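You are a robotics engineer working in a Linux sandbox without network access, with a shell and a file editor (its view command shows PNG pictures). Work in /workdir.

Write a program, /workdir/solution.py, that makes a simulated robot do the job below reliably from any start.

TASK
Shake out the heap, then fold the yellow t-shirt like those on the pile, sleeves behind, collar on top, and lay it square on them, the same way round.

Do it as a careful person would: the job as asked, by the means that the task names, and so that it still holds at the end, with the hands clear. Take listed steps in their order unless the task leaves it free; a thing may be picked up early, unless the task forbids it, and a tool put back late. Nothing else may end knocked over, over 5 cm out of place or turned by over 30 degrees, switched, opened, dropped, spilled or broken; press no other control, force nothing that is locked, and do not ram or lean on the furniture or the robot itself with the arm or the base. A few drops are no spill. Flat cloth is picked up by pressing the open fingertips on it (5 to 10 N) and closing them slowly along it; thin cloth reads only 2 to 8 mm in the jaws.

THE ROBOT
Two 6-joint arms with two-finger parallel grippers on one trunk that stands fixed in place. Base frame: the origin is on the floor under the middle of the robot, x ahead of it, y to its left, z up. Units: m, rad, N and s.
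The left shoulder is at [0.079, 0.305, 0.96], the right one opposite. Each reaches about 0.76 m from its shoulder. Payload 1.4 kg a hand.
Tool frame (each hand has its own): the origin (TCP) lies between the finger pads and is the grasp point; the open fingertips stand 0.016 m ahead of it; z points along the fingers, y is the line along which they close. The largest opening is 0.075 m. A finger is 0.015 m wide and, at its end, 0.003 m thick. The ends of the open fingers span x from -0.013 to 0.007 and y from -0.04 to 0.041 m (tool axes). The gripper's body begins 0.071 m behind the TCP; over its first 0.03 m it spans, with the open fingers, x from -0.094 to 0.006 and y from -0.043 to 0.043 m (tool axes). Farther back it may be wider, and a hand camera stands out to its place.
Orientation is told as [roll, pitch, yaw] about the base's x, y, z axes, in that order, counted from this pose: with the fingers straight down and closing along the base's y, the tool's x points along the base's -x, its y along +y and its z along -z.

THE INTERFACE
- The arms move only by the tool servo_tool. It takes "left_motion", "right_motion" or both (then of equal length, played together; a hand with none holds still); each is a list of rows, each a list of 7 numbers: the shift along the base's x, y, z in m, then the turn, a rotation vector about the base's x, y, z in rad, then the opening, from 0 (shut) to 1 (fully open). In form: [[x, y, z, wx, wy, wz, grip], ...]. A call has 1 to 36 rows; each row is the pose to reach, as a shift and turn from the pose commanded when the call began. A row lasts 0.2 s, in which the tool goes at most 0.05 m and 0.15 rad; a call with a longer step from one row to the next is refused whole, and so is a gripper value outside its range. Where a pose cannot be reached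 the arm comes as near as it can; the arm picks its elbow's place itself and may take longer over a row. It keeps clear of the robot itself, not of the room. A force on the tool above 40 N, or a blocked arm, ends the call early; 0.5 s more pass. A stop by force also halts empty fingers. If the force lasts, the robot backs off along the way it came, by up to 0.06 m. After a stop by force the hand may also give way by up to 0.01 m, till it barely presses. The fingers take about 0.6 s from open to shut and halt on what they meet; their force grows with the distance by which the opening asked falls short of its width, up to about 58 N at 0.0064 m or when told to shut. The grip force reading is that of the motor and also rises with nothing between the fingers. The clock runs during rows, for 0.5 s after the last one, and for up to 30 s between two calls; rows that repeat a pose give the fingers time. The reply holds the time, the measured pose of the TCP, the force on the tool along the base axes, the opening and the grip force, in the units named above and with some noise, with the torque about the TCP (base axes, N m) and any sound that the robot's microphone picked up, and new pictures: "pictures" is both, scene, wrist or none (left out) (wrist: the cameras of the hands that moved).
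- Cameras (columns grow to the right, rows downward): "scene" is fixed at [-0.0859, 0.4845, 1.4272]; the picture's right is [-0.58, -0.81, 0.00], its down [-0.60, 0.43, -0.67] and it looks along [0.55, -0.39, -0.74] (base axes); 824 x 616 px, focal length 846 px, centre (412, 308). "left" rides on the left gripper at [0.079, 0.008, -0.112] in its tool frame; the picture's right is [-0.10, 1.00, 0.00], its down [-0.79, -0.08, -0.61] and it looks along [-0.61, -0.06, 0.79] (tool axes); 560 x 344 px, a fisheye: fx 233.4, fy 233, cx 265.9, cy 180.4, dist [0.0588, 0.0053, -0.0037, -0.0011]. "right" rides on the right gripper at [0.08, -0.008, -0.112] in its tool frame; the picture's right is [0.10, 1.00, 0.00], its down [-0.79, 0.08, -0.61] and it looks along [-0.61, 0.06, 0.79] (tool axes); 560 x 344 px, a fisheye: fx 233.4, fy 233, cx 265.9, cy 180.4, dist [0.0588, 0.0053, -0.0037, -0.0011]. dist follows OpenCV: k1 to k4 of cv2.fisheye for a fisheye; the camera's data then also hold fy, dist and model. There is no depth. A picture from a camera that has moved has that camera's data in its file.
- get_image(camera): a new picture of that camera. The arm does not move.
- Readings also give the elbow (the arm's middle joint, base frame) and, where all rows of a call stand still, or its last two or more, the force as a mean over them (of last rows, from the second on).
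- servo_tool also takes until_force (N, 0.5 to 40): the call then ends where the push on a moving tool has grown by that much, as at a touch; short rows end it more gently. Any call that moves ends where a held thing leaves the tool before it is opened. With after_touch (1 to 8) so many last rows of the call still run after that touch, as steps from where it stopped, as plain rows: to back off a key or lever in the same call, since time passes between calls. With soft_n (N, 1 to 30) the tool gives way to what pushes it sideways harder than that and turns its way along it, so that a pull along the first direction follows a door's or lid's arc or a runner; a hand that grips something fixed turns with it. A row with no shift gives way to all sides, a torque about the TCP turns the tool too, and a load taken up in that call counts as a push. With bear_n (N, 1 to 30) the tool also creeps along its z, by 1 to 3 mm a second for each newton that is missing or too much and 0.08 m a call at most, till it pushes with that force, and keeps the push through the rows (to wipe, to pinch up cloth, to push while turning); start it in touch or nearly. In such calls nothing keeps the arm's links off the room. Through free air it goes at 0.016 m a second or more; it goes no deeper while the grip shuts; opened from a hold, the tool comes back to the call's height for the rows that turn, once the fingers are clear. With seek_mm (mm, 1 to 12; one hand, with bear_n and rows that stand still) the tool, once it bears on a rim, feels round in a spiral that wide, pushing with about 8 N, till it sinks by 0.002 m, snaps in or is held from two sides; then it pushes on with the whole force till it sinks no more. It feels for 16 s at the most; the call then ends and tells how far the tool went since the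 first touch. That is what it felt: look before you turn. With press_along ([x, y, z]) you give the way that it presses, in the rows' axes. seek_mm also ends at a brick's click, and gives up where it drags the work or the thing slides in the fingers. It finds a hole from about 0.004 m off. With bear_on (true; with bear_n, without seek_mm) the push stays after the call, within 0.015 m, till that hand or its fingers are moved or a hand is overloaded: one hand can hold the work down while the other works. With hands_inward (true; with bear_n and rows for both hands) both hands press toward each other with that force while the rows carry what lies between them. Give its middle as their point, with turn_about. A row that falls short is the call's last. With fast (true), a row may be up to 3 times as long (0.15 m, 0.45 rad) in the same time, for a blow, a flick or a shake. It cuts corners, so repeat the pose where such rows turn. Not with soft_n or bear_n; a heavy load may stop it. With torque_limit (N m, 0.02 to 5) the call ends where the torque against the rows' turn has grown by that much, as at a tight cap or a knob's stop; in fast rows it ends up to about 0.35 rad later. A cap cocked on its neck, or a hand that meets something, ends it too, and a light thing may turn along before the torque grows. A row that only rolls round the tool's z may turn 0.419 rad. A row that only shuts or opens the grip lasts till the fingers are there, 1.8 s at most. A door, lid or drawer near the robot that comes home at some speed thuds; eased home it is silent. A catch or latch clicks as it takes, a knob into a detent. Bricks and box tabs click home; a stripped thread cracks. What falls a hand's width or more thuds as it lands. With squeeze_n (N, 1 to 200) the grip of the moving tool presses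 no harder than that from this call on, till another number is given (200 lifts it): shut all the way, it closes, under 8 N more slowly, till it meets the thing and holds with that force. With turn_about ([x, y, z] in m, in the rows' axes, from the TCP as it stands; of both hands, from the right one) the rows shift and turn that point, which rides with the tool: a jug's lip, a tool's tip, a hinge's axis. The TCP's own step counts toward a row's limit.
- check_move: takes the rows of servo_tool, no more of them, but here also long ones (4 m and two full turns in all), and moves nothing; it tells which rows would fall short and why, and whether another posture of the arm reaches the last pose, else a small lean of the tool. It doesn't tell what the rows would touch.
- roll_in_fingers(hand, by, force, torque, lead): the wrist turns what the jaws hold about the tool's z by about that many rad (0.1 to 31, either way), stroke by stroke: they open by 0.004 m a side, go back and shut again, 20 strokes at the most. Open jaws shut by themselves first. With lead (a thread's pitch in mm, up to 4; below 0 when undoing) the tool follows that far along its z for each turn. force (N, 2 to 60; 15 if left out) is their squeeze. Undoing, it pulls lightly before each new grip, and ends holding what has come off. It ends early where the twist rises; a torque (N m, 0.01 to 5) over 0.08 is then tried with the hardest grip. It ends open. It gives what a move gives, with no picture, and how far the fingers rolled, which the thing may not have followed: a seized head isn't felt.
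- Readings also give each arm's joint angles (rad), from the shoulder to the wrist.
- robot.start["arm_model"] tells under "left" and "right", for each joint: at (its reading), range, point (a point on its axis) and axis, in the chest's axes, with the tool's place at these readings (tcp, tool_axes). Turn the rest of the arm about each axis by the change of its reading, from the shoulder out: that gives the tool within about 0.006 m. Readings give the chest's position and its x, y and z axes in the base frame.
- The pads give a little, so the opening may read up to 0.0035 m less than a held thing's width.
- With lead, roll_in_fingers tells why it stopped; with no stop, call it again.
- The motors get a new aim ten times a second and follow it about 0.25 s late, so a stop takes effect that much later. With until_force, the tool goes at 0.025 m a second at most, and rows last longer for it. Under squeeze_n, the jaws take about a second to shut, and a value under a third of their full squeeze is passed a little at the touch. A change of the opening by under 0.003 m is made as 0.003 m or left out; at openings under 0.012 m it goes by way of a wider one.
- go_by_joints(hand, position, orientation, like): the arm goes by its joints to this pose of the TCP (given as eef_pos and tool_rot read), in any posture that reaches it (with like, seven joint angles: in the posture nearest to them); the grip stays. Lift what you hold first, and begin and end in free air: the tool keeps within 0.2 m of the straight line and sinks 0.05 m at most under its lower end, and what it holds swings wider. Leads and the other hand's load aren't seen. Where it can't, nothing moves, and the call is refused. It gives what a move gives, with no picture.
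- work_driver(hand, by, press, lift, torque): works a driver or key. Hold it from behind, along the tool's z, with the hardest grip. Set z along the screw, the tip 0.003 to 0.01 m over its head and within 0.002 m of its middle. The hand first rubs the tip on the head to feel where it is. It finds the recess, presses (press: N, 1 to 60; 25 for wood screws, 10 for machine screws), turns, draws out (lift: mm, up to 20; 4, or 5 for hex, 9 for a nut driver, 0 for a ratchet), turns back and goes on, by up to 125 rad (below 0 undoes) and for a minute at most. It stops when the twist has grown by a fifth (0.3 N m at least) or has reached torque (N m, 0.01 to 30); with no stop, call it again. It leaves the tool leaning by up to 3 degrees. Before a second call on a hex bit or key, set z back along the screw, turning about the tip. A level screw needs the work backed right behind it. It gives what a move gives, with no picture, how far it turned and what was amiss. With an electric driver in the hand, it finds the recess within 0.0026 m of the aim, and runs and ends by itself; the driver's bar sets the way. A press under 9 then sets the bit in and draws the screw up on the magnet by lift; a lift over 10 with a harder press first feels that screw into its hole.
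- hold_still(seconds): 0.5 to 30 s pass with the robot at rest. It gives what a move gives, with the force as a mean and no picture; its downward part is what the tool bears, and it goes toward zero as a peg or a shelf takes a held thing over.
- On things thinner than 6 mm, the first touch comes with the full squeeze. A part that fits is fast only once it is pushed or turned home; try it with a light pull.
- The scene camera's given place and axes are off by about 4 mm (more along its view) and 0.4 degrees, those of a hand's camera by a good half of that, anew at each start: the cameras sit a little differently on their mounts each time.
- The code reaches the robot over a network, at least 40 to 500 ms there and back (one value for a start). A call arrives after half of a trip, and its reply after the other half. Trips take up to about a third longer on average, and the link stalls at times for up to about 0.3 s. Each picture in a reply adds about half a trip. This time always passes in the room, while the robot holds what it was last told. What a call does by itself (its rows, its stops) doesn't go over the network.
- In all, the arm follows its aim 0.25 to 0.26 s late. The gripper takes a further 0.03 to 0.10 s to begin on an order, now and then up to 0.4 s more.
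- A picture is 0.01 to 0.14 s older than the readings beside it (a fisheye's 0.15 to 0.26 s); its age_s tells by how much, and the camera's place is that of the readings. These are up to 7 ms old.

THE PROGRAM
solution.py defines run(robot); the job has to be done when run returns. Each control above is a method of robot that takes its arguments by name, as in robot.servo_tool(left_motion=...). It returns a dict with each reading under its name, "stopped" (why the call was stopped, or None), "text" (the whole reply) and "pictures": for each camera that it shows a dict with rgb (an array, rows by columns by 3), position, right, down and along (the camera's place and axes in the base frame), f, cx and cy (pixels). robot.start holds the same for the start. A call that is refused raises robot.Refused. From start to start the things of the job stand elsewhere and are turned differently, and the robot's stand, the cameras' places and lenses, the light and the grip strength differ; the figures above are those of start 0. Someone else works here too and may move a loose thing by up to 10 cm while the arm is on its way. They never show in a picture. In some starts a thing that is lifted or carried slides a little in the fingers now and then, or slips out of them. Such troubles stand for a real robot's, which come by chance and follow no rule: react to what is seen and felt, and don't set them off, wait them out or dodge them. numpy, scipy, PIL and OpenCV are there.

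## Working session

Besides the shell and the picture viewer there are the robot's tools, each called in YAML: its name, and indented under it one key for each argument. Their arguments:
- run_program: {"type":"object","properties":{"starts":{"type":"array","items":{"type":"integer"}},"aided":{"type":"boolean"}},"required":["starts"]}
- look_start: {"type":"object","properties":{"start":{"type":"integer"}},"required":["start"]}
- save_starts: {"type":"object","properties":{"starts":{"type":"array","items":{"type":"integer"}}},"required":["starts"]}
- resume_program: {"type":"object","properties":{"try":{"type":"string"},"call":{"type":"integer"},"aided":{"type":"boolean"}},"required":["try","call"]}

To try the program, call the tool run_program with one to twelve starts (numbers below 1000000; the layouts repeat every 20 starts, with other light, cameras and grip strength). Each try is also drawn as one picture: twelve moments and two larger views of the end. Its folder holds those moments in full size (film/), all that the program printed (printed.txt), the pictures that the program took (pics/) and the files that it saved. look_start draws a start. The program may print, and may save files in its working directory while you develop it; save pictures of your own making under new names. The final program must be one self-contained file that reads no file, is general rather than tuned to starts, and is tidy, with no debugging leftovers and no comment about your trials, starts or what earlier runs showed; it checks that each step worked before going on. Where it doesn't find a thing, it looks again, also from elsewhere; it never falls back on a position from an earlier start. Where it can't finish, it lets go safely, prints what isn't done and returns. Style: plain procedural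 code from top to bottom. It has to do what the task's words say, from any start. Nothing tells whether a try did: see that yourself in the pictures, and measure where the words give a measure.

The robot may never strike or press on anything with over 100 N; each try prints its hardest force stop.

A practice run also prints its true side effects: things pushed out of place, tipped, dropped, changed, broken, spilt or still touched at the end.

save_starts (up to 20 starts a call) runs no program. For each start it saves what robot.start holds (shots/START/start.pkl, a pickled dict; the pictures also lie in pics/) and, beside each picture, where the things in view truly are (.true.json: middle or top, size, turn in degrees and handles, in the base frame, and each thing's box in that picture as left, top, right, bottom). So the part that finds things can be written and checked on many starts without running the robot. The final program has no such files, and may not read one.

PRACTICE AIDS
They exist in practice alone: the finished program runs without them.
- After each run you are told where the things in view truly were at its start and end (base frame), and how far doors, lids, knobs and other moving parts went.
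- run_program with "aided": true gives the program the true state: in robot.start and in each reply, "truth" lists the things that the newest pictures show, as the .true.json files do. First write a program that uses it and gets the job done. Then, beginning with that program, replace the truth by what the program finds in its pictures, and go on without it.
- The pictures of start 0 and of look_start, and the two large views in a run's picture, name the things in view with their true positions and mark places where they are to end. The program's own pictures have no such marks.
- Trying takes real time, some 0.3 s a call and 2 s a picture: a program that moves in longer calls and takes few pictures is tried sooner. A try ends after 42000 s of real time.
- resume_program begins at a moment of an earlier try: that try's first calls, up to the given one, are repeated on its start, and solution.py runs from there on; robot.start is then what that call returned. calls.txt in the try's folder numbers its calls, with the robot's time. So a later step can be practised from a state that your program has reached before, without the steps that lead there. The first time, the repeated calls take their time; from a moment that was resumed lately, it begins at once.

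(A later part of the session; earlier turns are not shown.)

View /workdir/view/a.png

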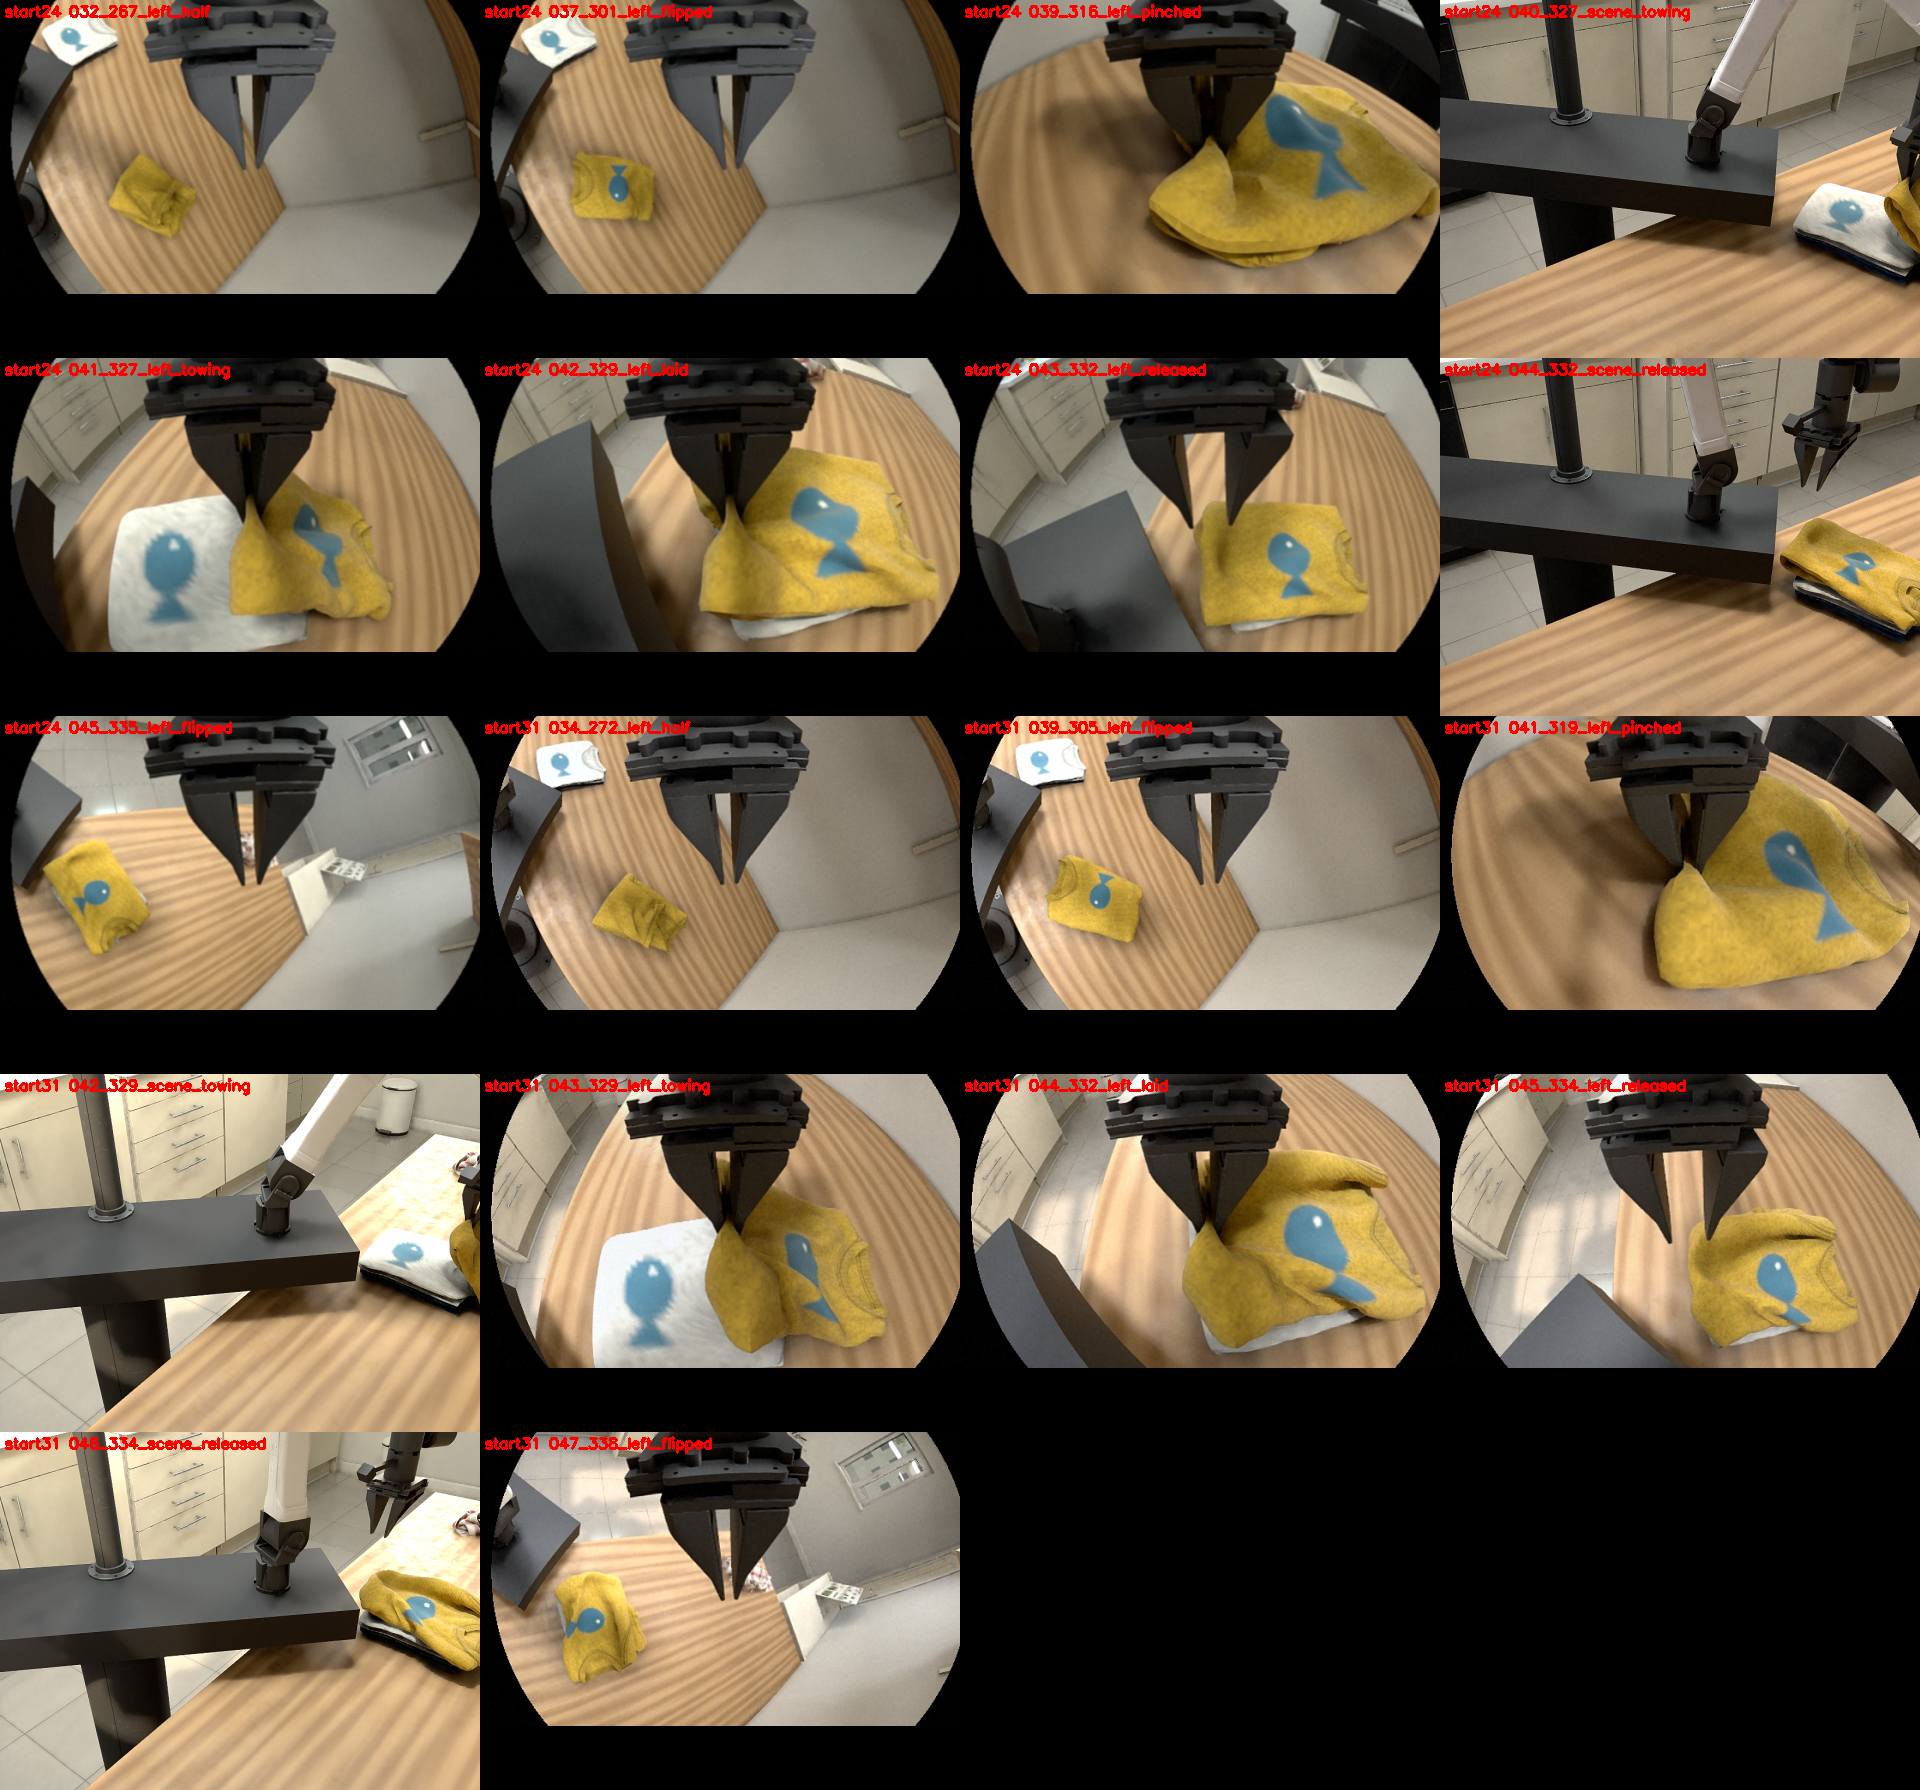

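```bash
cd /workdir; cat dev/shapes.py | head -40; for s in 24 31; do grep -v "blue t\|hem?" runs/027_start$s/log.txt | sed -n '/MOVE half/,$p' | cut -c1-215; done
```

```text
import sys; sys.path.insert(0,'/workdir/dev')
from lib2 import *
m=load('m1','m2',quiet='-v' not in sys.argv); ims=[]
args=[a for a in sys.argv[1:] if a!='-v']
cols,scale=int(args[0]),float(args[1]); fs=args[2:]
for f in fs:
    d=shot(f); cam=cam_of(m,d); v=m.read_view([cam],0.744)
    im=v['top'][...,::-1].copy()
    if len(v['outline']):
        m.log(name(f))
        tips=m.find_tips(v); hem=m.find_hem(v,tips,0.8)
        for p,w,b in tips: cv2.line(im,px(p),px(p-0.02*w),(255,255,255),1)
        if hem:
            fr=m.square_up(v,hem[0],(1,-1)); box(m,im,fr,0.155,0,0.425,(0,0,255))
    t=truth_of(d); 
    if t:
        for i,k in enumerate(t['own_corners']+[t['neck']]): cv2.circle(im,px(k),2,(0,0,255),-1)
    im=crop(im,0.12,0.82,-0.12,0.68,scale)
    if t:
        for i,k in enumerate(t['own_corners']+[t['neck']]): cv2.putText(im,'0123N'[i],(int((0.68-k[1])/0.002*scale)+3,int((0.82-k[0])/0.002*scale)),0,0.4,(255,0,0),1)
    ims.append(im)
cv2.imwrite('/workdir/view/a.png',mont(ims,cols,None,[name(f) for f in fs]))
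MOVE half
PINCH left (array([0.292, 0.364]), array([ 0.957, -0.29 ])) (1.2635079264153626, array([ 0.002, -0.294])) r 0.240 opening 0.044
PINCH right (array([0.235, 0.236]), array([ 0.957, -0.29 ])) (1.3953944840492103, array([0.164, 0.396])) r 0.560 opening 0.044
  t=246.5 (9s) left to [0.293 0.36  0.819] y1.3 [ 0.  -0.3] err [-0.003  0.003  0.001] [0.006 0.008 0.012] F [-1.0, 0.1, 2.2] open 0.044   
  t=246.5 (9s) right to [0.237 0.231 0.817] y1.4 [0.2 0.4] err [-0.     0.     0.003] [ 0.004  0.002 -0.003] F [0.3, 3.0, 1.8] open 0.0442   
shift left [-0.004 -0.006] agree 0.98
shift right [0.002 0.016] agree 0.98
eps [ 0.014 -0.036  0.036]
  t=248.8 (29s) left to [0.289 0.354 0.755] y1.3 [ 0.  -0.3] err [ 0.001 -0.     0.003] [ 0.003  0.001 -0.01 ] F [1.1, 4.3, 12.4] open 0.044   
  t=248.8 (29s) right to [0.239 0.249 0.755] y1.3 [0.2 0.4] err [-0.    -0.001  0.01 ] [-0.005 -0.006  0.009] F [-2.9, -8.9, 17.8] open 0.044   
  t=249.7 (26s) left to [0.289 0.354 0.759] y1.3 [ 0.  -0.3] err [ 0.    -0.     0.001] [ 0.003  0.001 -0.01 ] F [2.3, 4.5, 4.4] open 0.044   
  t=249.7 (26s) right to [0.239 0.249 0.763] y1.3 [0.2 0.4] err [-0.    -0.     0.005] [-0.004 -0.006  0.009] F [1.7, 5.4, 8.9] open 0.0442   
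  t=250.5 (23s) left to [0.289 0.354 0.756] y1.3 [ 0.  -0.3] err [ 0.001 -0.     0.003] [ 0.003  0.001 -0.01 ] F [-1.3, 3.7, 12.2] open 0.044   
  t=251.4 (24s) left to [0.289 0.354 0.759] y1.3 [ 0.  -0.3] err [ 0.    -0.001  0.   ] [ 0.003  0.001 -0.01 ] F [2.2, 4.7, 0.8] open 0.044   
  t=252.2 (24s) left to [0.289 0.354 0.753] y1.3 [ 0.  -0.3] err [-0.    -0.001  0.005] [-0.     0.003 -0.008] F [-0.6, 6.0, 18.8] open 0.044   
  t=258.5 (200s) left to [0.31  0.347 0.753] y1.3 [ 0.  -0.3] err [-0.003 -0.008  0.006] [-0.038  0.003 -0.004] F [-3.4, -0.1, 9.4] open 0.0015   
  t=258.5 (200s) right to [0.26  0.243 0.763] y1.3 [0.2 0.4] err [0.    0.006 0.005] [ 0.027 -0.012  0.001] F [-2.4, -5.8, 6.3] open 0.004   
  t=261.8 (221s) left to [0.565 0.259 0.781] y1.3 [ 0.  -0.2] err [-0.001 -0.003  0.003] [-0.009 -0.006 -0.007] F [-0.2, 0.0, 2.2] open 0.0015   
  t=261.8 (221s) right to [0.52  0.165 0.785] y1.3 [0.2 0.9] err [-0.    -0.001 -0.   ] [-0.005 -0.004 -0.005] F [-10.3, -7.7, 3.2] open 0.004   
  t=264.1 (74s) left to [0.573 0.261 0.897] y1.3 [ 0.2 -0.2] err [ 0.002  0.002 -0.006] [ 0.012  0.002 -0.   ] F [-3.1, -1.3, -3.3] open 0.0345   
  t=264.1 (74s) right to [0.52  0.117 0.899] y1.3 [0.2 0.9] err [-0.001  0.    -0.007] [-0.004  0.004  0.003] F [4.0, 3.4, -3.0] open 0.035   
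  t=267.1 (11s) left to [0.407 0.204 1.251] y1.7 [ 0.8 -0.2] err [0.    0.    0.004] [-0.009 -0.009 -0.002] F [3.0, 1.0, 1.8] open 0.007   
  t=267.1 (11s) right to [ 0.38 -0.23  0.98] y0.3 [0. 0.] err [ 0.004 -0.002  0.004] [ 0.006 -0.009  0.012] F [4.4, 2.1, 1.0] open 0.008   
SNAP 32 half left [[0.55, 0.187, 0.773], [0.56, 0.253, 0.754], [0.569, 0.197, 0.745], [0.509, 0.201, 0.752]] [0.622, 0.191, 0.742] 0.29 0.792
HALF [0.182 0.241] [-0.1    0.137] [0.083 0.379]
MOVE flip
PINCH left (array([0.416, 0.318]), array([ 0.957, -0.29 ])) (1.2635079264153626, array([ 0.002, -0.294])) r 0.359 opening 0.048
PINCH right (array([0.378, 0.181]), array([ 0.957, -0.29 ])) (1.2987155847664498, array([0.222, 0.445])) r 0.575 opening 0.048
  t=270.8 (7s) left to [0.419 0.313 0.819] y1.3 [ 0.  -0.3] err [-0.001  0.     0.001] [0.015 0.007 0.004] F [-3.1, -0.5, 1.6] open 0.0478   
  t=270.8 (7s) right to [0.381 0.177 0.817] y1.3 [0.2 0.4] err [-0.005  0.001  0.005] [-0.004  0.004 -0.014] F [2.4, 5.3, 0.7] open 0.048   
shift left [ 0.002 -0.   ] agree 0.98
shift right [0.008 0.01 ] agree 0.99
eps [ 0.014 -0.036  0.036]
  t=273.0 (36s) left to [0.421 0.313 0.755] y1.3 [ 0.  -0.3] err [ 0.001 -0.002  0.003] [-0.023 -0.011 -0.   ] F [-3.0, -0.6, 7.0] open 0.0478   
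  t=273.0 (36s) right to [0.389 0.187 0.755] y1.3 [0.2 0.4] err [0.006 0.006 0.011] [ 0.024 -0.028 -0.001] F [-5.9, -6.6, 12.5] open 0.048   
  t=273.9 (31s) right to [0.389 0.187 0.758] y1.3 [0.2 0.4] err [0.007 0.006 0.008] [ 0.026 -0.03   0.   ] F [-0.6, -0.8, 9.0] open 0.048   
  t=280.1 (251s) left to [0.444 0.306 0.755] y1.3 [ 0.  -0.3] err [-0.003 -0.005  0.006] [-0.047  0.008 -0.004] F [-3.2, 0.7, 8.6] open 0.0083   
  t=280.1 (251s) right to [0.412 0.18  0.758] y1.3 [0.2 0.4] err [0.005 0.01  0.009] [ 0.047 -0.019  0.009] F [1.1, 3.9, 10.5] open 0.0077   
  t=283.2 (113s) left to [0.25  0.299 0.985] y1.5 [ 0.  -0.3] err [ 0.003 -0.002 -0.005] [-0.007 -0.009 -0.002] F [3.7, 0.9, 1.1] open 0.0075   
  t=283.2 (113s) right to [0.25  0.181 0.985] y1.5 [0.1 0.5] err [ 0.001  0.002 -0.003] [ 0.008 -0.001  0.004] F [-4.0, -11.1, -6.1] open 0.0075   
  t=286.4 (96s) left to [0.51  0.299 0.772] y1.5 [-0.2 -0.3] err [-0.003  0.001  0.007] [-0.008 -0.002 -0.002] F [-11.7, -1.1, 2.6] open 0.0075   
  t=286.4 (96s) right to [0.51  0.181 0.772] y1.5 [0.2 0.9] err [0.001 0.    0.004] [ 0.007 -0.003  0.001] F [-8.6, -5.8, 4.1] open 0.0075   
  t=289.1 (98s) left to [0.555 0.311 0.901] y1.5 [ 0.1 -0.3] err [ 0.     0.001 -0.007] [ 0.014  0.002 -0.002] F [10.2, 2.4, -0.9] open 0.0305   
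  t=289.1 (98s) right to [0.536 0.139 0.895] y1.5 [0.4 0.9] err [ 0.    -0.003 -0.008] [-0.012  0.005 -0.009] F [-0.4, -0.4, -2.9] open 0.0295   
  t=293.6 (10s) left to [0.11  0.656 1.251] y-2.9 [0.1 0.8] err [0.    0.001 0.004] [ 0.001 -0.004 -0.006] F [0.2, 1.9, 4.6] open 0.0067   
  t=293.6 (10s) right to [ 0.38 -0.23  0.98] y0.3 [0. 0.] err [-0.001  0.002  0.002] [ 0.009 -0.005  0.012] F [5.4, 1.0, 1.3] open 0.0073   
SNAP 35 pile left [[0.439, 0.192, 0.752], [0.419, 0.285, 0.754], [0.362, 0.226, 0.763], [0.427, 0.221, 0.748]] [0.325, 0.214, 0.742] 0.27 0.794
FOLDED pale (array([0.088, 0.59 ]), array([0.37 , 0.929])) score 0.76 print [-0.    -0.033] 0.003492
  t=297.1 (7s) left to [0.073 0.553 0.862] y2.8 [0. 0.] err [-0.    -0.    -0.002] [ 0.002 -0.005  0.015] F [2.1, 1.4, 1.9] open 0.0067   
    folded white t-shirt [0.089, 0.601, 0.771] -22.0 0
SNAP 36 pileclose left [[0.439, 0.192, 0.752], [0.419, 0.285, 0.754], [0.362, 0.226, 0.763], [0.427, 0.221, 0.748]] [0.325, 0.214, 0.742] 0.27 0.794
PILE (array([0.088, 0.59 ]), array([0.37 , 0.929])) close (array([0.083, 0.589]), array([0.37 , 0.929])) 0.5926188 true {'name': 'folded white t-shirt', 'centre': [0.089, 0.601, 0.771], 'size': [0.189, 0.229, 0.021]
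  t=301.8 (11s) left to [0.407 0.204 1.251] y1.7 [ 0.8 -0.2] err [ 0.001 -0.003  0.003] [ 0.006 -0.001 -0.004] F [-2.8, -0.6, -5.1] open 0.0067   
  t=301.8 (11s) right to [ 0.38 -0.23  0.98] y0.3 [0. 0.] err [-0.001  0.     0.001] [0.003 0.001 0.002] F [0.0, 0.8, 1.3] open 0.0073   
SNAP 37 flipped left [[0.439, 0.192, 0.752], [0.419, 0.285, 0.754], [0.362, 0.226, 0.763], [0.427, 0.221, 0.748]] [0.325, 0.214, 0.742] 0.27 0.794
FOLDED yellow (array([0.435, 0.234]), array([-0.98 , -0.199])) score 0.75 print [-0.01  -0.009] 0.003408
FOLDED pale (array([0.088, 0.59 ]), array([0.37 , 0.929])) score 0.76 print [-0.    -0.033] 0.003492
FINAL [-0.455 -0.202] 2.150319299849764 {'name': 'yellow t-shirt', 'centre': [0.455, 0.236, 0.757], 'corners': [[0.349, 0.132, 0.749], [0.555, 0.164, 0.763], [0.541, 0.32, 0.764], [0.309, 0.297, 0.753]], 'top_z': 0.
MOVE tow
PINCH left (array([0.554, 0.258]), array([-0.98 , -0.199])) (-1.3676429136844315, array([-0.074, -0.087])) r 0.481 opening 0.070
  t=308.2 (14s) left to [0.539 0.257 0.816] y-1.4 [-0.1 -0.1] err [-0.002  0.002 -0.002] [ 0.004 -0.002  0.004] F [-9.1, 1.2, 0.6] open 0.0703   
shift left [-0.002 -0.   ] agree 0.97
eps [ 0.014 -0.036  0.036]
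  t=310.2 (43s) left to [0.537 0.257 0.751] y-1.4 [-0.1 -0.1] err [0.001 0.001 0.007] [-0.001  0.006  0.003] F [-6.4, 0.9, 9.7] open 0.0703   
  t=316.5 (250s) left to [0.502 0.25  0.751] y-1.4 [-0.1 -0.1] err [0.007 0.003 0.009] [ 0.015 -0.031 -0.003] F [4.1, -0.1, 13.8] open 0.008   
SNAP 39 pinched left [[0.439, 0.192, 0.752], [0.422, 0.285, 0.755], [0.364, 0.228, 0.763], [0.427, 0.221, 0.748]] [0.325, 0.214, 0.742] 0.26 0.791
  t=324.8 (306s) left to [0.135 0.8   0.771] y1.9 [0.  0.2] err [ 0.002  0.002 -0.001] [ 0.013  0.    -0.021] F [1.6, 12.2, -1.2] open 0.0043   
  t=327.0 (66s) left to [0.103 0.642 0.871] y2.7 [0. 0.] err [ 0.002  0.003 -0.002] [ 0.003  0.006 -0.018] F [0.0, 6.0, -0.1] open 0.004   
    folded white t-shirt [0.089, 0.601, 0.771] -22.0 0
SNAP 40 towing scene [[0.069, 0.745, 0.769], [0.159, 0.712, 0.771], [0.173, 0.76, 0.767], [0.117, 0.73, 0.762]] [0.191, 0.8, 0.742] 0.24 0.889
    folded white t-shirt [0.089, 0.601, 0.771] -22.0 0
SNAP 41 towing left [[0.069, 0.745, 0.769], [0.159, 0.711, 0.771], [0.173, 0.76, 0.767], [0.117, 0.73, 0.762]] [0.191, 0.8, 0.742] 0.24 0.889
EDGES 0.08999999999999997 0.07399999999999995 [0.001 0.059]
  t=329.8 (63s) left to [0.057 0.507 0.828] y2.7 [-0. -0.] err [-0.002 -0.002  0.001] [0.007 0.004 0.012] F [2.0, -0.3, 1.9] open 0.004   
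    folded white t-shirt [0.089, 0.601, 0.771] -22.0 0
SNAP 42 laid left [[0.029, 0.611, 0.79], [0.111, 0.576, 0.792], [0.137, 0.634, 0.804], [0.083, 0.652, 0.785]] [0.157, 0.683, 0.783] 0.28 0.851
  t=332.5 (48s) left to [0.046 0.482 0.941] y2.7 [-0.  0.] err [ 0.002 -0.002 -0.001] [-0.009 -0.002  0.004] F [1.6, -0.1, -3.1] open 0.025   
    folded white t-shirt [0.089, 0.601, 0.771] -22.0 0
SNAP 43 released left [[0.029, 0.611, 0.789], [0.111, 0.576, 0.792], [0.138, 0.636, 0.804], [0.083, 0.652, 0.785]] [0.158, 0.683, 0.783] 0.3 0.841
    folded white t-shirt [0.089, 0.601, 0.771] -22.0 0
SNAP 44 released scene [[0.029, 0.611, 0.789], [0.111, 0.576, 0.792], [0.138, 0.636, 0.804], [0.083, 0.652, 0.785]] [0.158, 0.683, 0.783] 0.3 0.841
  t=335.9 (5s) left to [0.101 0.658 1.251] y-2.8 [0.1 0.8] err [-0.003  0.002  0.001] [ 0.011  0.007 -0.002] F [-1.3, -3.7, -6.3] open 0.0083   
  t=335.9 (5s) right to [ 0.38 -0.23  0.98] y0.3 [0. 0.] err [-0. -0. -0.] [-0.003  0.002 -0.003] F [-3.4, -0.5, -1.5] open 0.0073   
SNAP 45 flipped left [[0.029, 0.611, 0.789], [0.111, 0.576, 0.792], [0.138, 0.636, 0.804], [0.083, 0.652, 0.785]] [0.158, 0.683, 0.783] 0.3 0.841
FOLDED yellow (array([0.088, 0.582]), array([0.505, 0.863])) score 0.83 print [-0.009 -0.005] 0.0030199999999999997
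FOLDED pale (array([0.088, 0.59 ]), array([0.37 , 0.929])) score 0.76 print [-0.    -0.033] 0.0034839999999999997
FINAL [-0.004 -0.007] -0.1499732655715622 {'name': 'yellow t-shirt', 'centre': [0.078, 0.574, 0.798], 'corners': [[-0.039, 0.531, 0.802], [0.101, 0.446, 0.806], [0.228, 0.641, 0.789], [0.069, 0.734, 0.793]], 'top_z'
GAPS [[0.022 0.032]
 [0.002 0.013]]
MOVE half
PINCH left (array([0.277, 0.377]), array([ 0.943, -0.332])) (1.219830256786136, array([-0.01 , -0.294])) r 0.230 opening 0.044
PINCH right (array([0.236, 0.248]), array([ 0.943, -0.332])) (1.351716814419984, array([0.182, 0.389])) r 0.571 opening 0.044
  t=255.2 (7s) left to [0.278 0.373 0.819] y1.2 [-0.  -0.3] err [-0.002 -0.002  0.   ] [0.002 0.006 0.005] F [0.5, -0.4, 2.3] open 0.0439   
  t=255.2 (7s) right to [0.237 0.243 0.817] y1.4 [0.2 0.4] err [ 0.001 -0.001  0.002] [0.013 0.002 0.001] F [-2.0, -8.5, 1.2] open 0.0439   
shift left [-0.002  0.004] agree 0.99
shift right [ 0.004 -0.004] agree 0.98
eps [-0.027  0.009  0.043]
  t=257.3 (25s) left to [0.276 0.377 0.755] y1.2 [-0.  -0.3] err [ 0.001 -0.003  0.004] [-0.024 -0.006  0.003] F [-1.3, 2.2, 9.8] open 0.0439   
  t=257.3 (25s) right to [0.241 0.239 0.754] y1.4 [0.2 0.4] err [-0.001  0.     0.005] [-0.005 -0.003 -0.   ] F [-3.8, -9.4, 8.2] open 0.0439   
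  t=263.5 (195s) left to [0.297 0.369 0.755] y1.2 [-0.  -0.3] err [-0.004 -0.004  0.005] [-0.042  0.008 -0.001] F [-2.2, -0.2, 7.2] open 0.0031   
  t=263.5 (195s) right to [0.262 0.233 0.754] y1.4 [0.2 0.4] err [-0.001  0.005  0.005] [ 0.016 -0.006 -0.006] F [-3.7, -6.0, 4.6] open 0.0027   
  t=266.8 (111s) left to [0.548 0.271 0.782] y1.2 [ 0. -0.] err [-0.002  0.001  0.001] [-0.013 -0.004 -0.006] F [-11.2, -1.1, -0.2] open 0.0027   
  t=266.8 (111s) right to [0.517 0.143 0.777] y1.3 [0.2 0.8] err [-0.001 -0.003 -0.   ] [-0.014  0.006 -0.008] F [-10.9, -6.2, 2.9] open 0.0027   
  t=269.0 (61s) left to [0.555 0.27  0.89 ] y1.2 [ 0.1 -0.1] err [ 0.003  0.002 -0.003] [0.005 0.    0.003] F [-6.7, 0.0, -1.6] open 0.0347   
  t=269.0 (61s) right to [0.517 0.098 0.893] y1.3 [0.2 0.8] err [ 0.003  0.003 -0.004] [ 0.003 -0.008 -0.007] F [-6.8, -4.4, -2.7] open 0.0347   
  t=272.0 (7s) left to [0.407 0.204 1.251] y1.7 [ 0.8 -0.2] err [ 0.    -0.     0.005] [ 0.005  0.    -0.004] F [2.8, 0.8, 3.7] open 0.0075   
  t=272.0 (7s) right to [ 0.38 -0.23  0.98] y0.3 [0. 0.] err [-0.002 -0.001  0.002] [ 0.011 -0.004  0.014] F [4.8, 0.8, 1.5] open 0.0075   
SNAP 34 half left [[0.536, 0.205, 0.764], [0.499, 0.244, 0.758], [0.513, 0.204, 0.752], [0.491, 0.187, 0.76]] [0.612, 0.197, 0.742] 0.28 0.788
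HALF [0.194 0.252] [-0.112  0.137] [0.082 0.388]
MOVE flip
PINCH left (array([0.413, 0.332]), array([ 0.943, -0.332])) (1.2198302567861363, array([-0.01 , -0.294])) r 0.357 opening 0.048
PINCH right (array([0.366, 0.192]), array([ 0.943, -0.332])) (1.2550379151372235, array([0.241, 0.435])) r 0.578 opening 0.048
  t=275.5 (8s) left to [0.416 0.327 0.819] y1.2 [-0.  -0.3] err [-0.001 -0.001 -0.002] [0.011 0.003 0.012] F [-1.0, -0.6, 1.8] open 0.0473   
  t=275.5 (8s) right to [0.369 0.188 0.817] y1.3 [0.2 0.4] err [-0.001 -0.     0.004] [ 0.003  0.001 -0.013] F [-0.9, -0.9, 1.8] open 0.0473   
shift left [-0.002  0.002] agree 0.98
shift right [-0.    -0.012] agree 0.98
eps [-0.027  0.009  0.043]
  t=277.6 (41s) left to [0.414 0.329 0.755] y1.2 [-0.  -0.3] err [ 0.001 -0.004  0.006] [-0.037 -0.001 -0.003] F [-4.3, -0.5, 8.9] open 0.0473   
  t=277.6 (41s) right to [0.369 0.176 0.754] y1.3 [0.2 0.4] err [0.002 0.003 0.005] [ 0.01  -0.004  0.006] F [-4.4, -6.5, 7.4] open 0.0473   
  t=283.8 (279s) left to [0.437 0.321 0.755] y1.2 [-0.  -0.3] err [-0.005 -0.007  0.008] [-0.055  0.019 -0.007] F [-4.2, 1.3, 10.0] open 0.0078   
  t=283.8 (279s) right to [0.392 0.168 0.754] y1.3 [0.2 0.4] err [0.003 0.01  0.006] [ 0.033 -0.012  0.005] F [1.9, 3.2, 8.1] open 0.0078   
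  t=286.8 (98s) left to [0.25  0.312 0.985] y1.5 [ 0.  -0.3] err [ 0.002  0.001 -0.002] [-0.008 -0.003 -0.008] F [2.9, 2.1, 1.4] open 0.0071   
  t=286.8 (98s) right to [0.25  0.168 0.985] y1.5 [0.  0.5] err [0.004 0.001 0.   ] [-0.001 -0.004  0.006] F [0.2, 1.9, 0.0] open 0.0071   
  t=290.0 (99s) left to [0.51  0.312 0.772] y1.5 [-0.2 -0.2] err [-0.001 -0.002  0.004] [-0.01  -0.005 -0.004] F [-6.2, -1.0, 3.0] open 0.0071   
  t=290.0 (99s) right to [0.51  0.168 0.772] y1.5 [0.2 0.9] err [-0.005 -0.003  0.   ] [-0.01   0.014 -0.001] F [-11.8, -8.8, 3.3] open 0.0071   
  t=292.6 (55s) left to [0.556 0.318 0.896] y1.5 [ 0.1 -0.2] err [ 0.003  0.002 -0.006] [0.011 0.005 0.008] F [-5.1, -1.4, -2.7] open 0.0303   
  t=292.6 (55s) right to [0.535 0.124 0.893] y1.5 [0.3 0.8] err [ 0.003  0.    -0.005] [ 0.003 -0.009 -0.002] F [-1.8, -0.6, -4.1] open 0.0303   
  t=297.1 (11s) left to [0.11  0.656 1.251] y-2.9 [0.1 0.8] err [-0.002 -0.001  0.004] [ 0.004 -0.005 -0.005] F [0.0, -0.4, -3.9] open 0.0085   
  t=297.1 (11s) right to [ 0.38 -0.23  0.98] y0.3 [0. 0.] err [ 0.002 -0.001  0.001] [ 0.009 -0.006  0.01 ] F [4.4, 0.8, 1.4] open 0.0085   
SNAP 37 pile left [[0.392, 0.188, 0.745], [0.429, 0.267, 0.753], [0.356, 0.211, 0.757], [0.382, 0.176, 0.741]] [0.288, 0.273, 0.742] 0.32 0.779
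FOLDED pale (array([0.081, 0.612]), array([0.678, 0.735])) score 0.82 print [ 0.003 -0.033] 0.0035359999999999996
  t=300.4 (8s) left to [0.054 0.583 0.862] y2.4 [0. 0.] err [-0.001 -0.001  0.   ] [0.004 0.001 0.006] F [0.4, 0.1, 1.8] open 0.0085   
    folded white t-shirt [0.095, 0.602, 0.771] -44.0 0
SNAP 38 pileclose left [[0.392, 0.188, 0.745], [0.429, 0.267, 0.753], [0.356, 0.211, 0.757], [0.382, 0.176, 0.741]] [0.288, 0.273, 0.742] 0.32 0.779
PILE (array([0.081, 0.612]), array([0.678, 0.735])) close (array([0.077, 0.619]), array([0.678, 0.735])) 0.6500476 true {'name': 'folded white t-shirt', 'centre': [0.095, 0.602, 0.771], 'size': [0.189, 0.229, 0.021]
  t=305.1 (11s) left to [0.407 0.204 1.251] y1.7 [ 0.8 -0.2] err [ 0.     0.002 -0.002] [ 0.002 -0.005 -0.005] F [-1.4, -0.4, -3.7] open 0.0085   
  t=305.1 (11s) right to [ 0.38 -0.23  0.98] y0.3 [0. 0.] err [-0.003  0.001 -0.   ] [ 0.001  0.003 -0.005] F [6.6, 1.3, 2.0] open 0.0085   
SNAP 39 flipped left [[0.392, 0.188, 0.745], [0.429, 0.267, 0.753], [0.356, 0.211, 0.757], [0.382, 0.176, 0.741]] [0.288, 0.273, 0.742] 0.32 0.779
FOLDED yellow (array([0.412, 0.257]), array([-1.   ,  0.005])) score 0.89 print [-0.022 -0.007] 0.0034
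FOLDED pale (array([0.081, 0.612]), array([0.678, 0.735])) score 0.82 print [ 0.003 -0.033] 0.0035359999999999996
FINAL [-0.484 -0.037] 2.3106929596902184 {'name': 'yellow t-shirt', 'centre': [0.428, 0.251, 0.755], 'corners': [[0.302, 0.167, 0.747], [0.533, 0.172, 0.765], [0.531, 0.33, 0.753], [0.285, 0.342, 0.749]], 'top_z': 0
MOVE tow
PINCH left (array([0.55 , 0.256]), array([-1.   ,  0.005])) (-1.575516081914555, array([-0.09,  0.  ])) r 0.476 opening 0.070
  t=311.8 (16s) left to [0.534 0.26  0.816] y-1.6 [-0.1  0. ] err [ 0.001 -0.002 -0.   ] [-0.011 -0.006  0.003] F [-2.4, 0.8, 1.3] open 0.0697   
shift left [-0.006 -0.008] agree 0.96
eps [-0.026  0.009  0.044]
  t=313.6 (28s) left to [0.528 0.252 0.751] y-1.6 [-0.1  0. ] err [-0.     0.002  0.008] [0.014 0.001 0.002] F [-0.4, 0.1, 10.0] open 0.0697   
  t=319.8 (205s) left to [0.493 0.252 0.751] y-1.6 [-0.1  0. ] err [0.006 0.004 0.007] [ 0.028 -0.025 -0.004] F [-3.3, 0.2, 8.2] open 0.0071   
SNAP 41 pinched left [[0.395, 0.189, 0.745], [0.43, 0.267, 0.751], [0.358, 0.212, 0.757], [0.385, 0.177, 0.741]] [0.29, 0.274, 0.742] 0.3 0.781
  t=328.0 (326s) left to [0.168 0.754 0.827] y2.0 [0.  0.1] err [-0.001  0.002 -0.001] [-0.004 -0.001 -0.007] F [-1.1, -7.1, -0.6] open 0.0065   
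  t=329.6 (52s) left to [0.116 0.669 0.871] y2.3 [0. 0.] err [-0.     0.001  0.001] [-0.011 -0.003 -0.005] F [0.3, 5.2, -0.7] open 0.0065   
    folded white t-shirt [0.095, 0.602, 0.771] -44.0 0
SNAP 42 towing scene [[0.129, 0.765, 0.743], [0.165, 0.704, 0.791], [0.19, 0.771, 0.758], [0.151, 0.804, 0.745]] [0.281, 0.757, 0.742] 0.26 0.881
    folded white t-shirt [0.095, 0.602, 0.771] -44.0 0
SNAP 43 towing left [[0.129, 0.765, 0.743], [0.165, 0.704, 0.791], [0.19, 0.771, 0.758], [0.151, 0.804, 0.745]] [0.281, 0.757, 0.742] 0.26 0.881
EDGES 0.08599999999999997 0.07499999999999996 [0.005 0.063]
  t=332.2 (99s) left to [0.018 0.549 0.829] y2.3 [-0. -0.] err [ 0. -0.  0.] [ 0.009 -0.001  0.011] F [0.8, 0.3, 2.2] open 0.0065   
    folded white t-shirt [0.095, 0.602, 0.771] -44.0 0
SNAP 44 laid left [[0.04, 0.69, 0.785], [0.076, 0.592, 0.793], [0.125, 0.686, 0.786], [0.093, 0.748, 0.771]] [0.209, 0.665, 0.773] 0.3 0.839
  t=334.8 (79s) left to [0.001 0.53  0.941] y2.4 [0. 0.] err [-0.002  0.001 -0.002] [-0.004 -0.001 -0.002] F [0.3, 0.0, -2.8] open 0.0255   
    folded white t-shirt [0.095, 0.602, 0.771] -44.0 0
SNAP 45 released left [[0.038, 0.689, 0.783], [0.076, 0.592, 0.794], [0.122, 0.683, 0.785], [0.092, 0.747, 0.772]] [0.206, 0.663, 0.774] 0.32 0.838
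    folded white t-shirt [0.095, 0.602, 0.771] -44.0 0
SNAP 46 released scene [[0.038, 0.689, 0.783], [0.076, 0.592, 0.794], [0.122, 0.683, 0.785], [0.092, 0.747, 0.772]] [0.206, 0.663, 0.774] 0.32 0.838
  t=338.3 (17s) left to [0.091 0.659 1.251] y-2.8 [0.  0.8] err [-0.     0.002  0.001] [ 0.004  0.011 -0.005] F [-0.6, -1.6, -4.4] open 0.0068   
  t=338.3 (17s) right to [ 0.38 -0.23  0.98] y0.3 [0. 0.] err [-0.     0.001  0.001] [ 0.    -0.001 -0.005] F [-4.7, -1.7, -1.8] open 0.0085   
SNAP 47 flipped left [[0.038, 0.689, 0.783], [0.076, 0.592, 0.794], [0.122, 0.683, 0.785], [0.092, 0.747, 0.772]] [0.206, 0.663, 0.774] 0.32 0.838
FOLDED yellow (array([0.086, 0.619]), array([0.669, 0.744])) score 0.88 print [-0.025 -0.012] 0.003276
FOLDED pale (array([0.08 , 0.613]), array([0.684, 0.729])) score 0.82 print [ 0.001 -0.033] 0.003528
FINAL [-0.001  0.008] 0.021112149373218703 {'name': 'yellow t-shirt', 'centre': [0.087, 0.6, 0.797], 'corners': [[0.077, 0.474, 0.806], [0.255, 0.609, 0.777], [0.092, 0.747, 0.772], [-0.037, 0.579, 0.798]], 'top_z':
GAPS [[0.022 0.013]
 [0.014 0.026]]
```

```bash
cd /workdir; python3 dev/shapes.py 6 1 $(for s in 24 31 26 32 34 37; do ls runs/027_start$s/shot_*after_hem* | tail -1; ls runs/027_start$s/shot_*side* | sed -n '2p;$p'; ls runs/027_start$s/shot_*{half,flipped}* 2>/dev/null| sort; done)
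```

```text
(no output)
```

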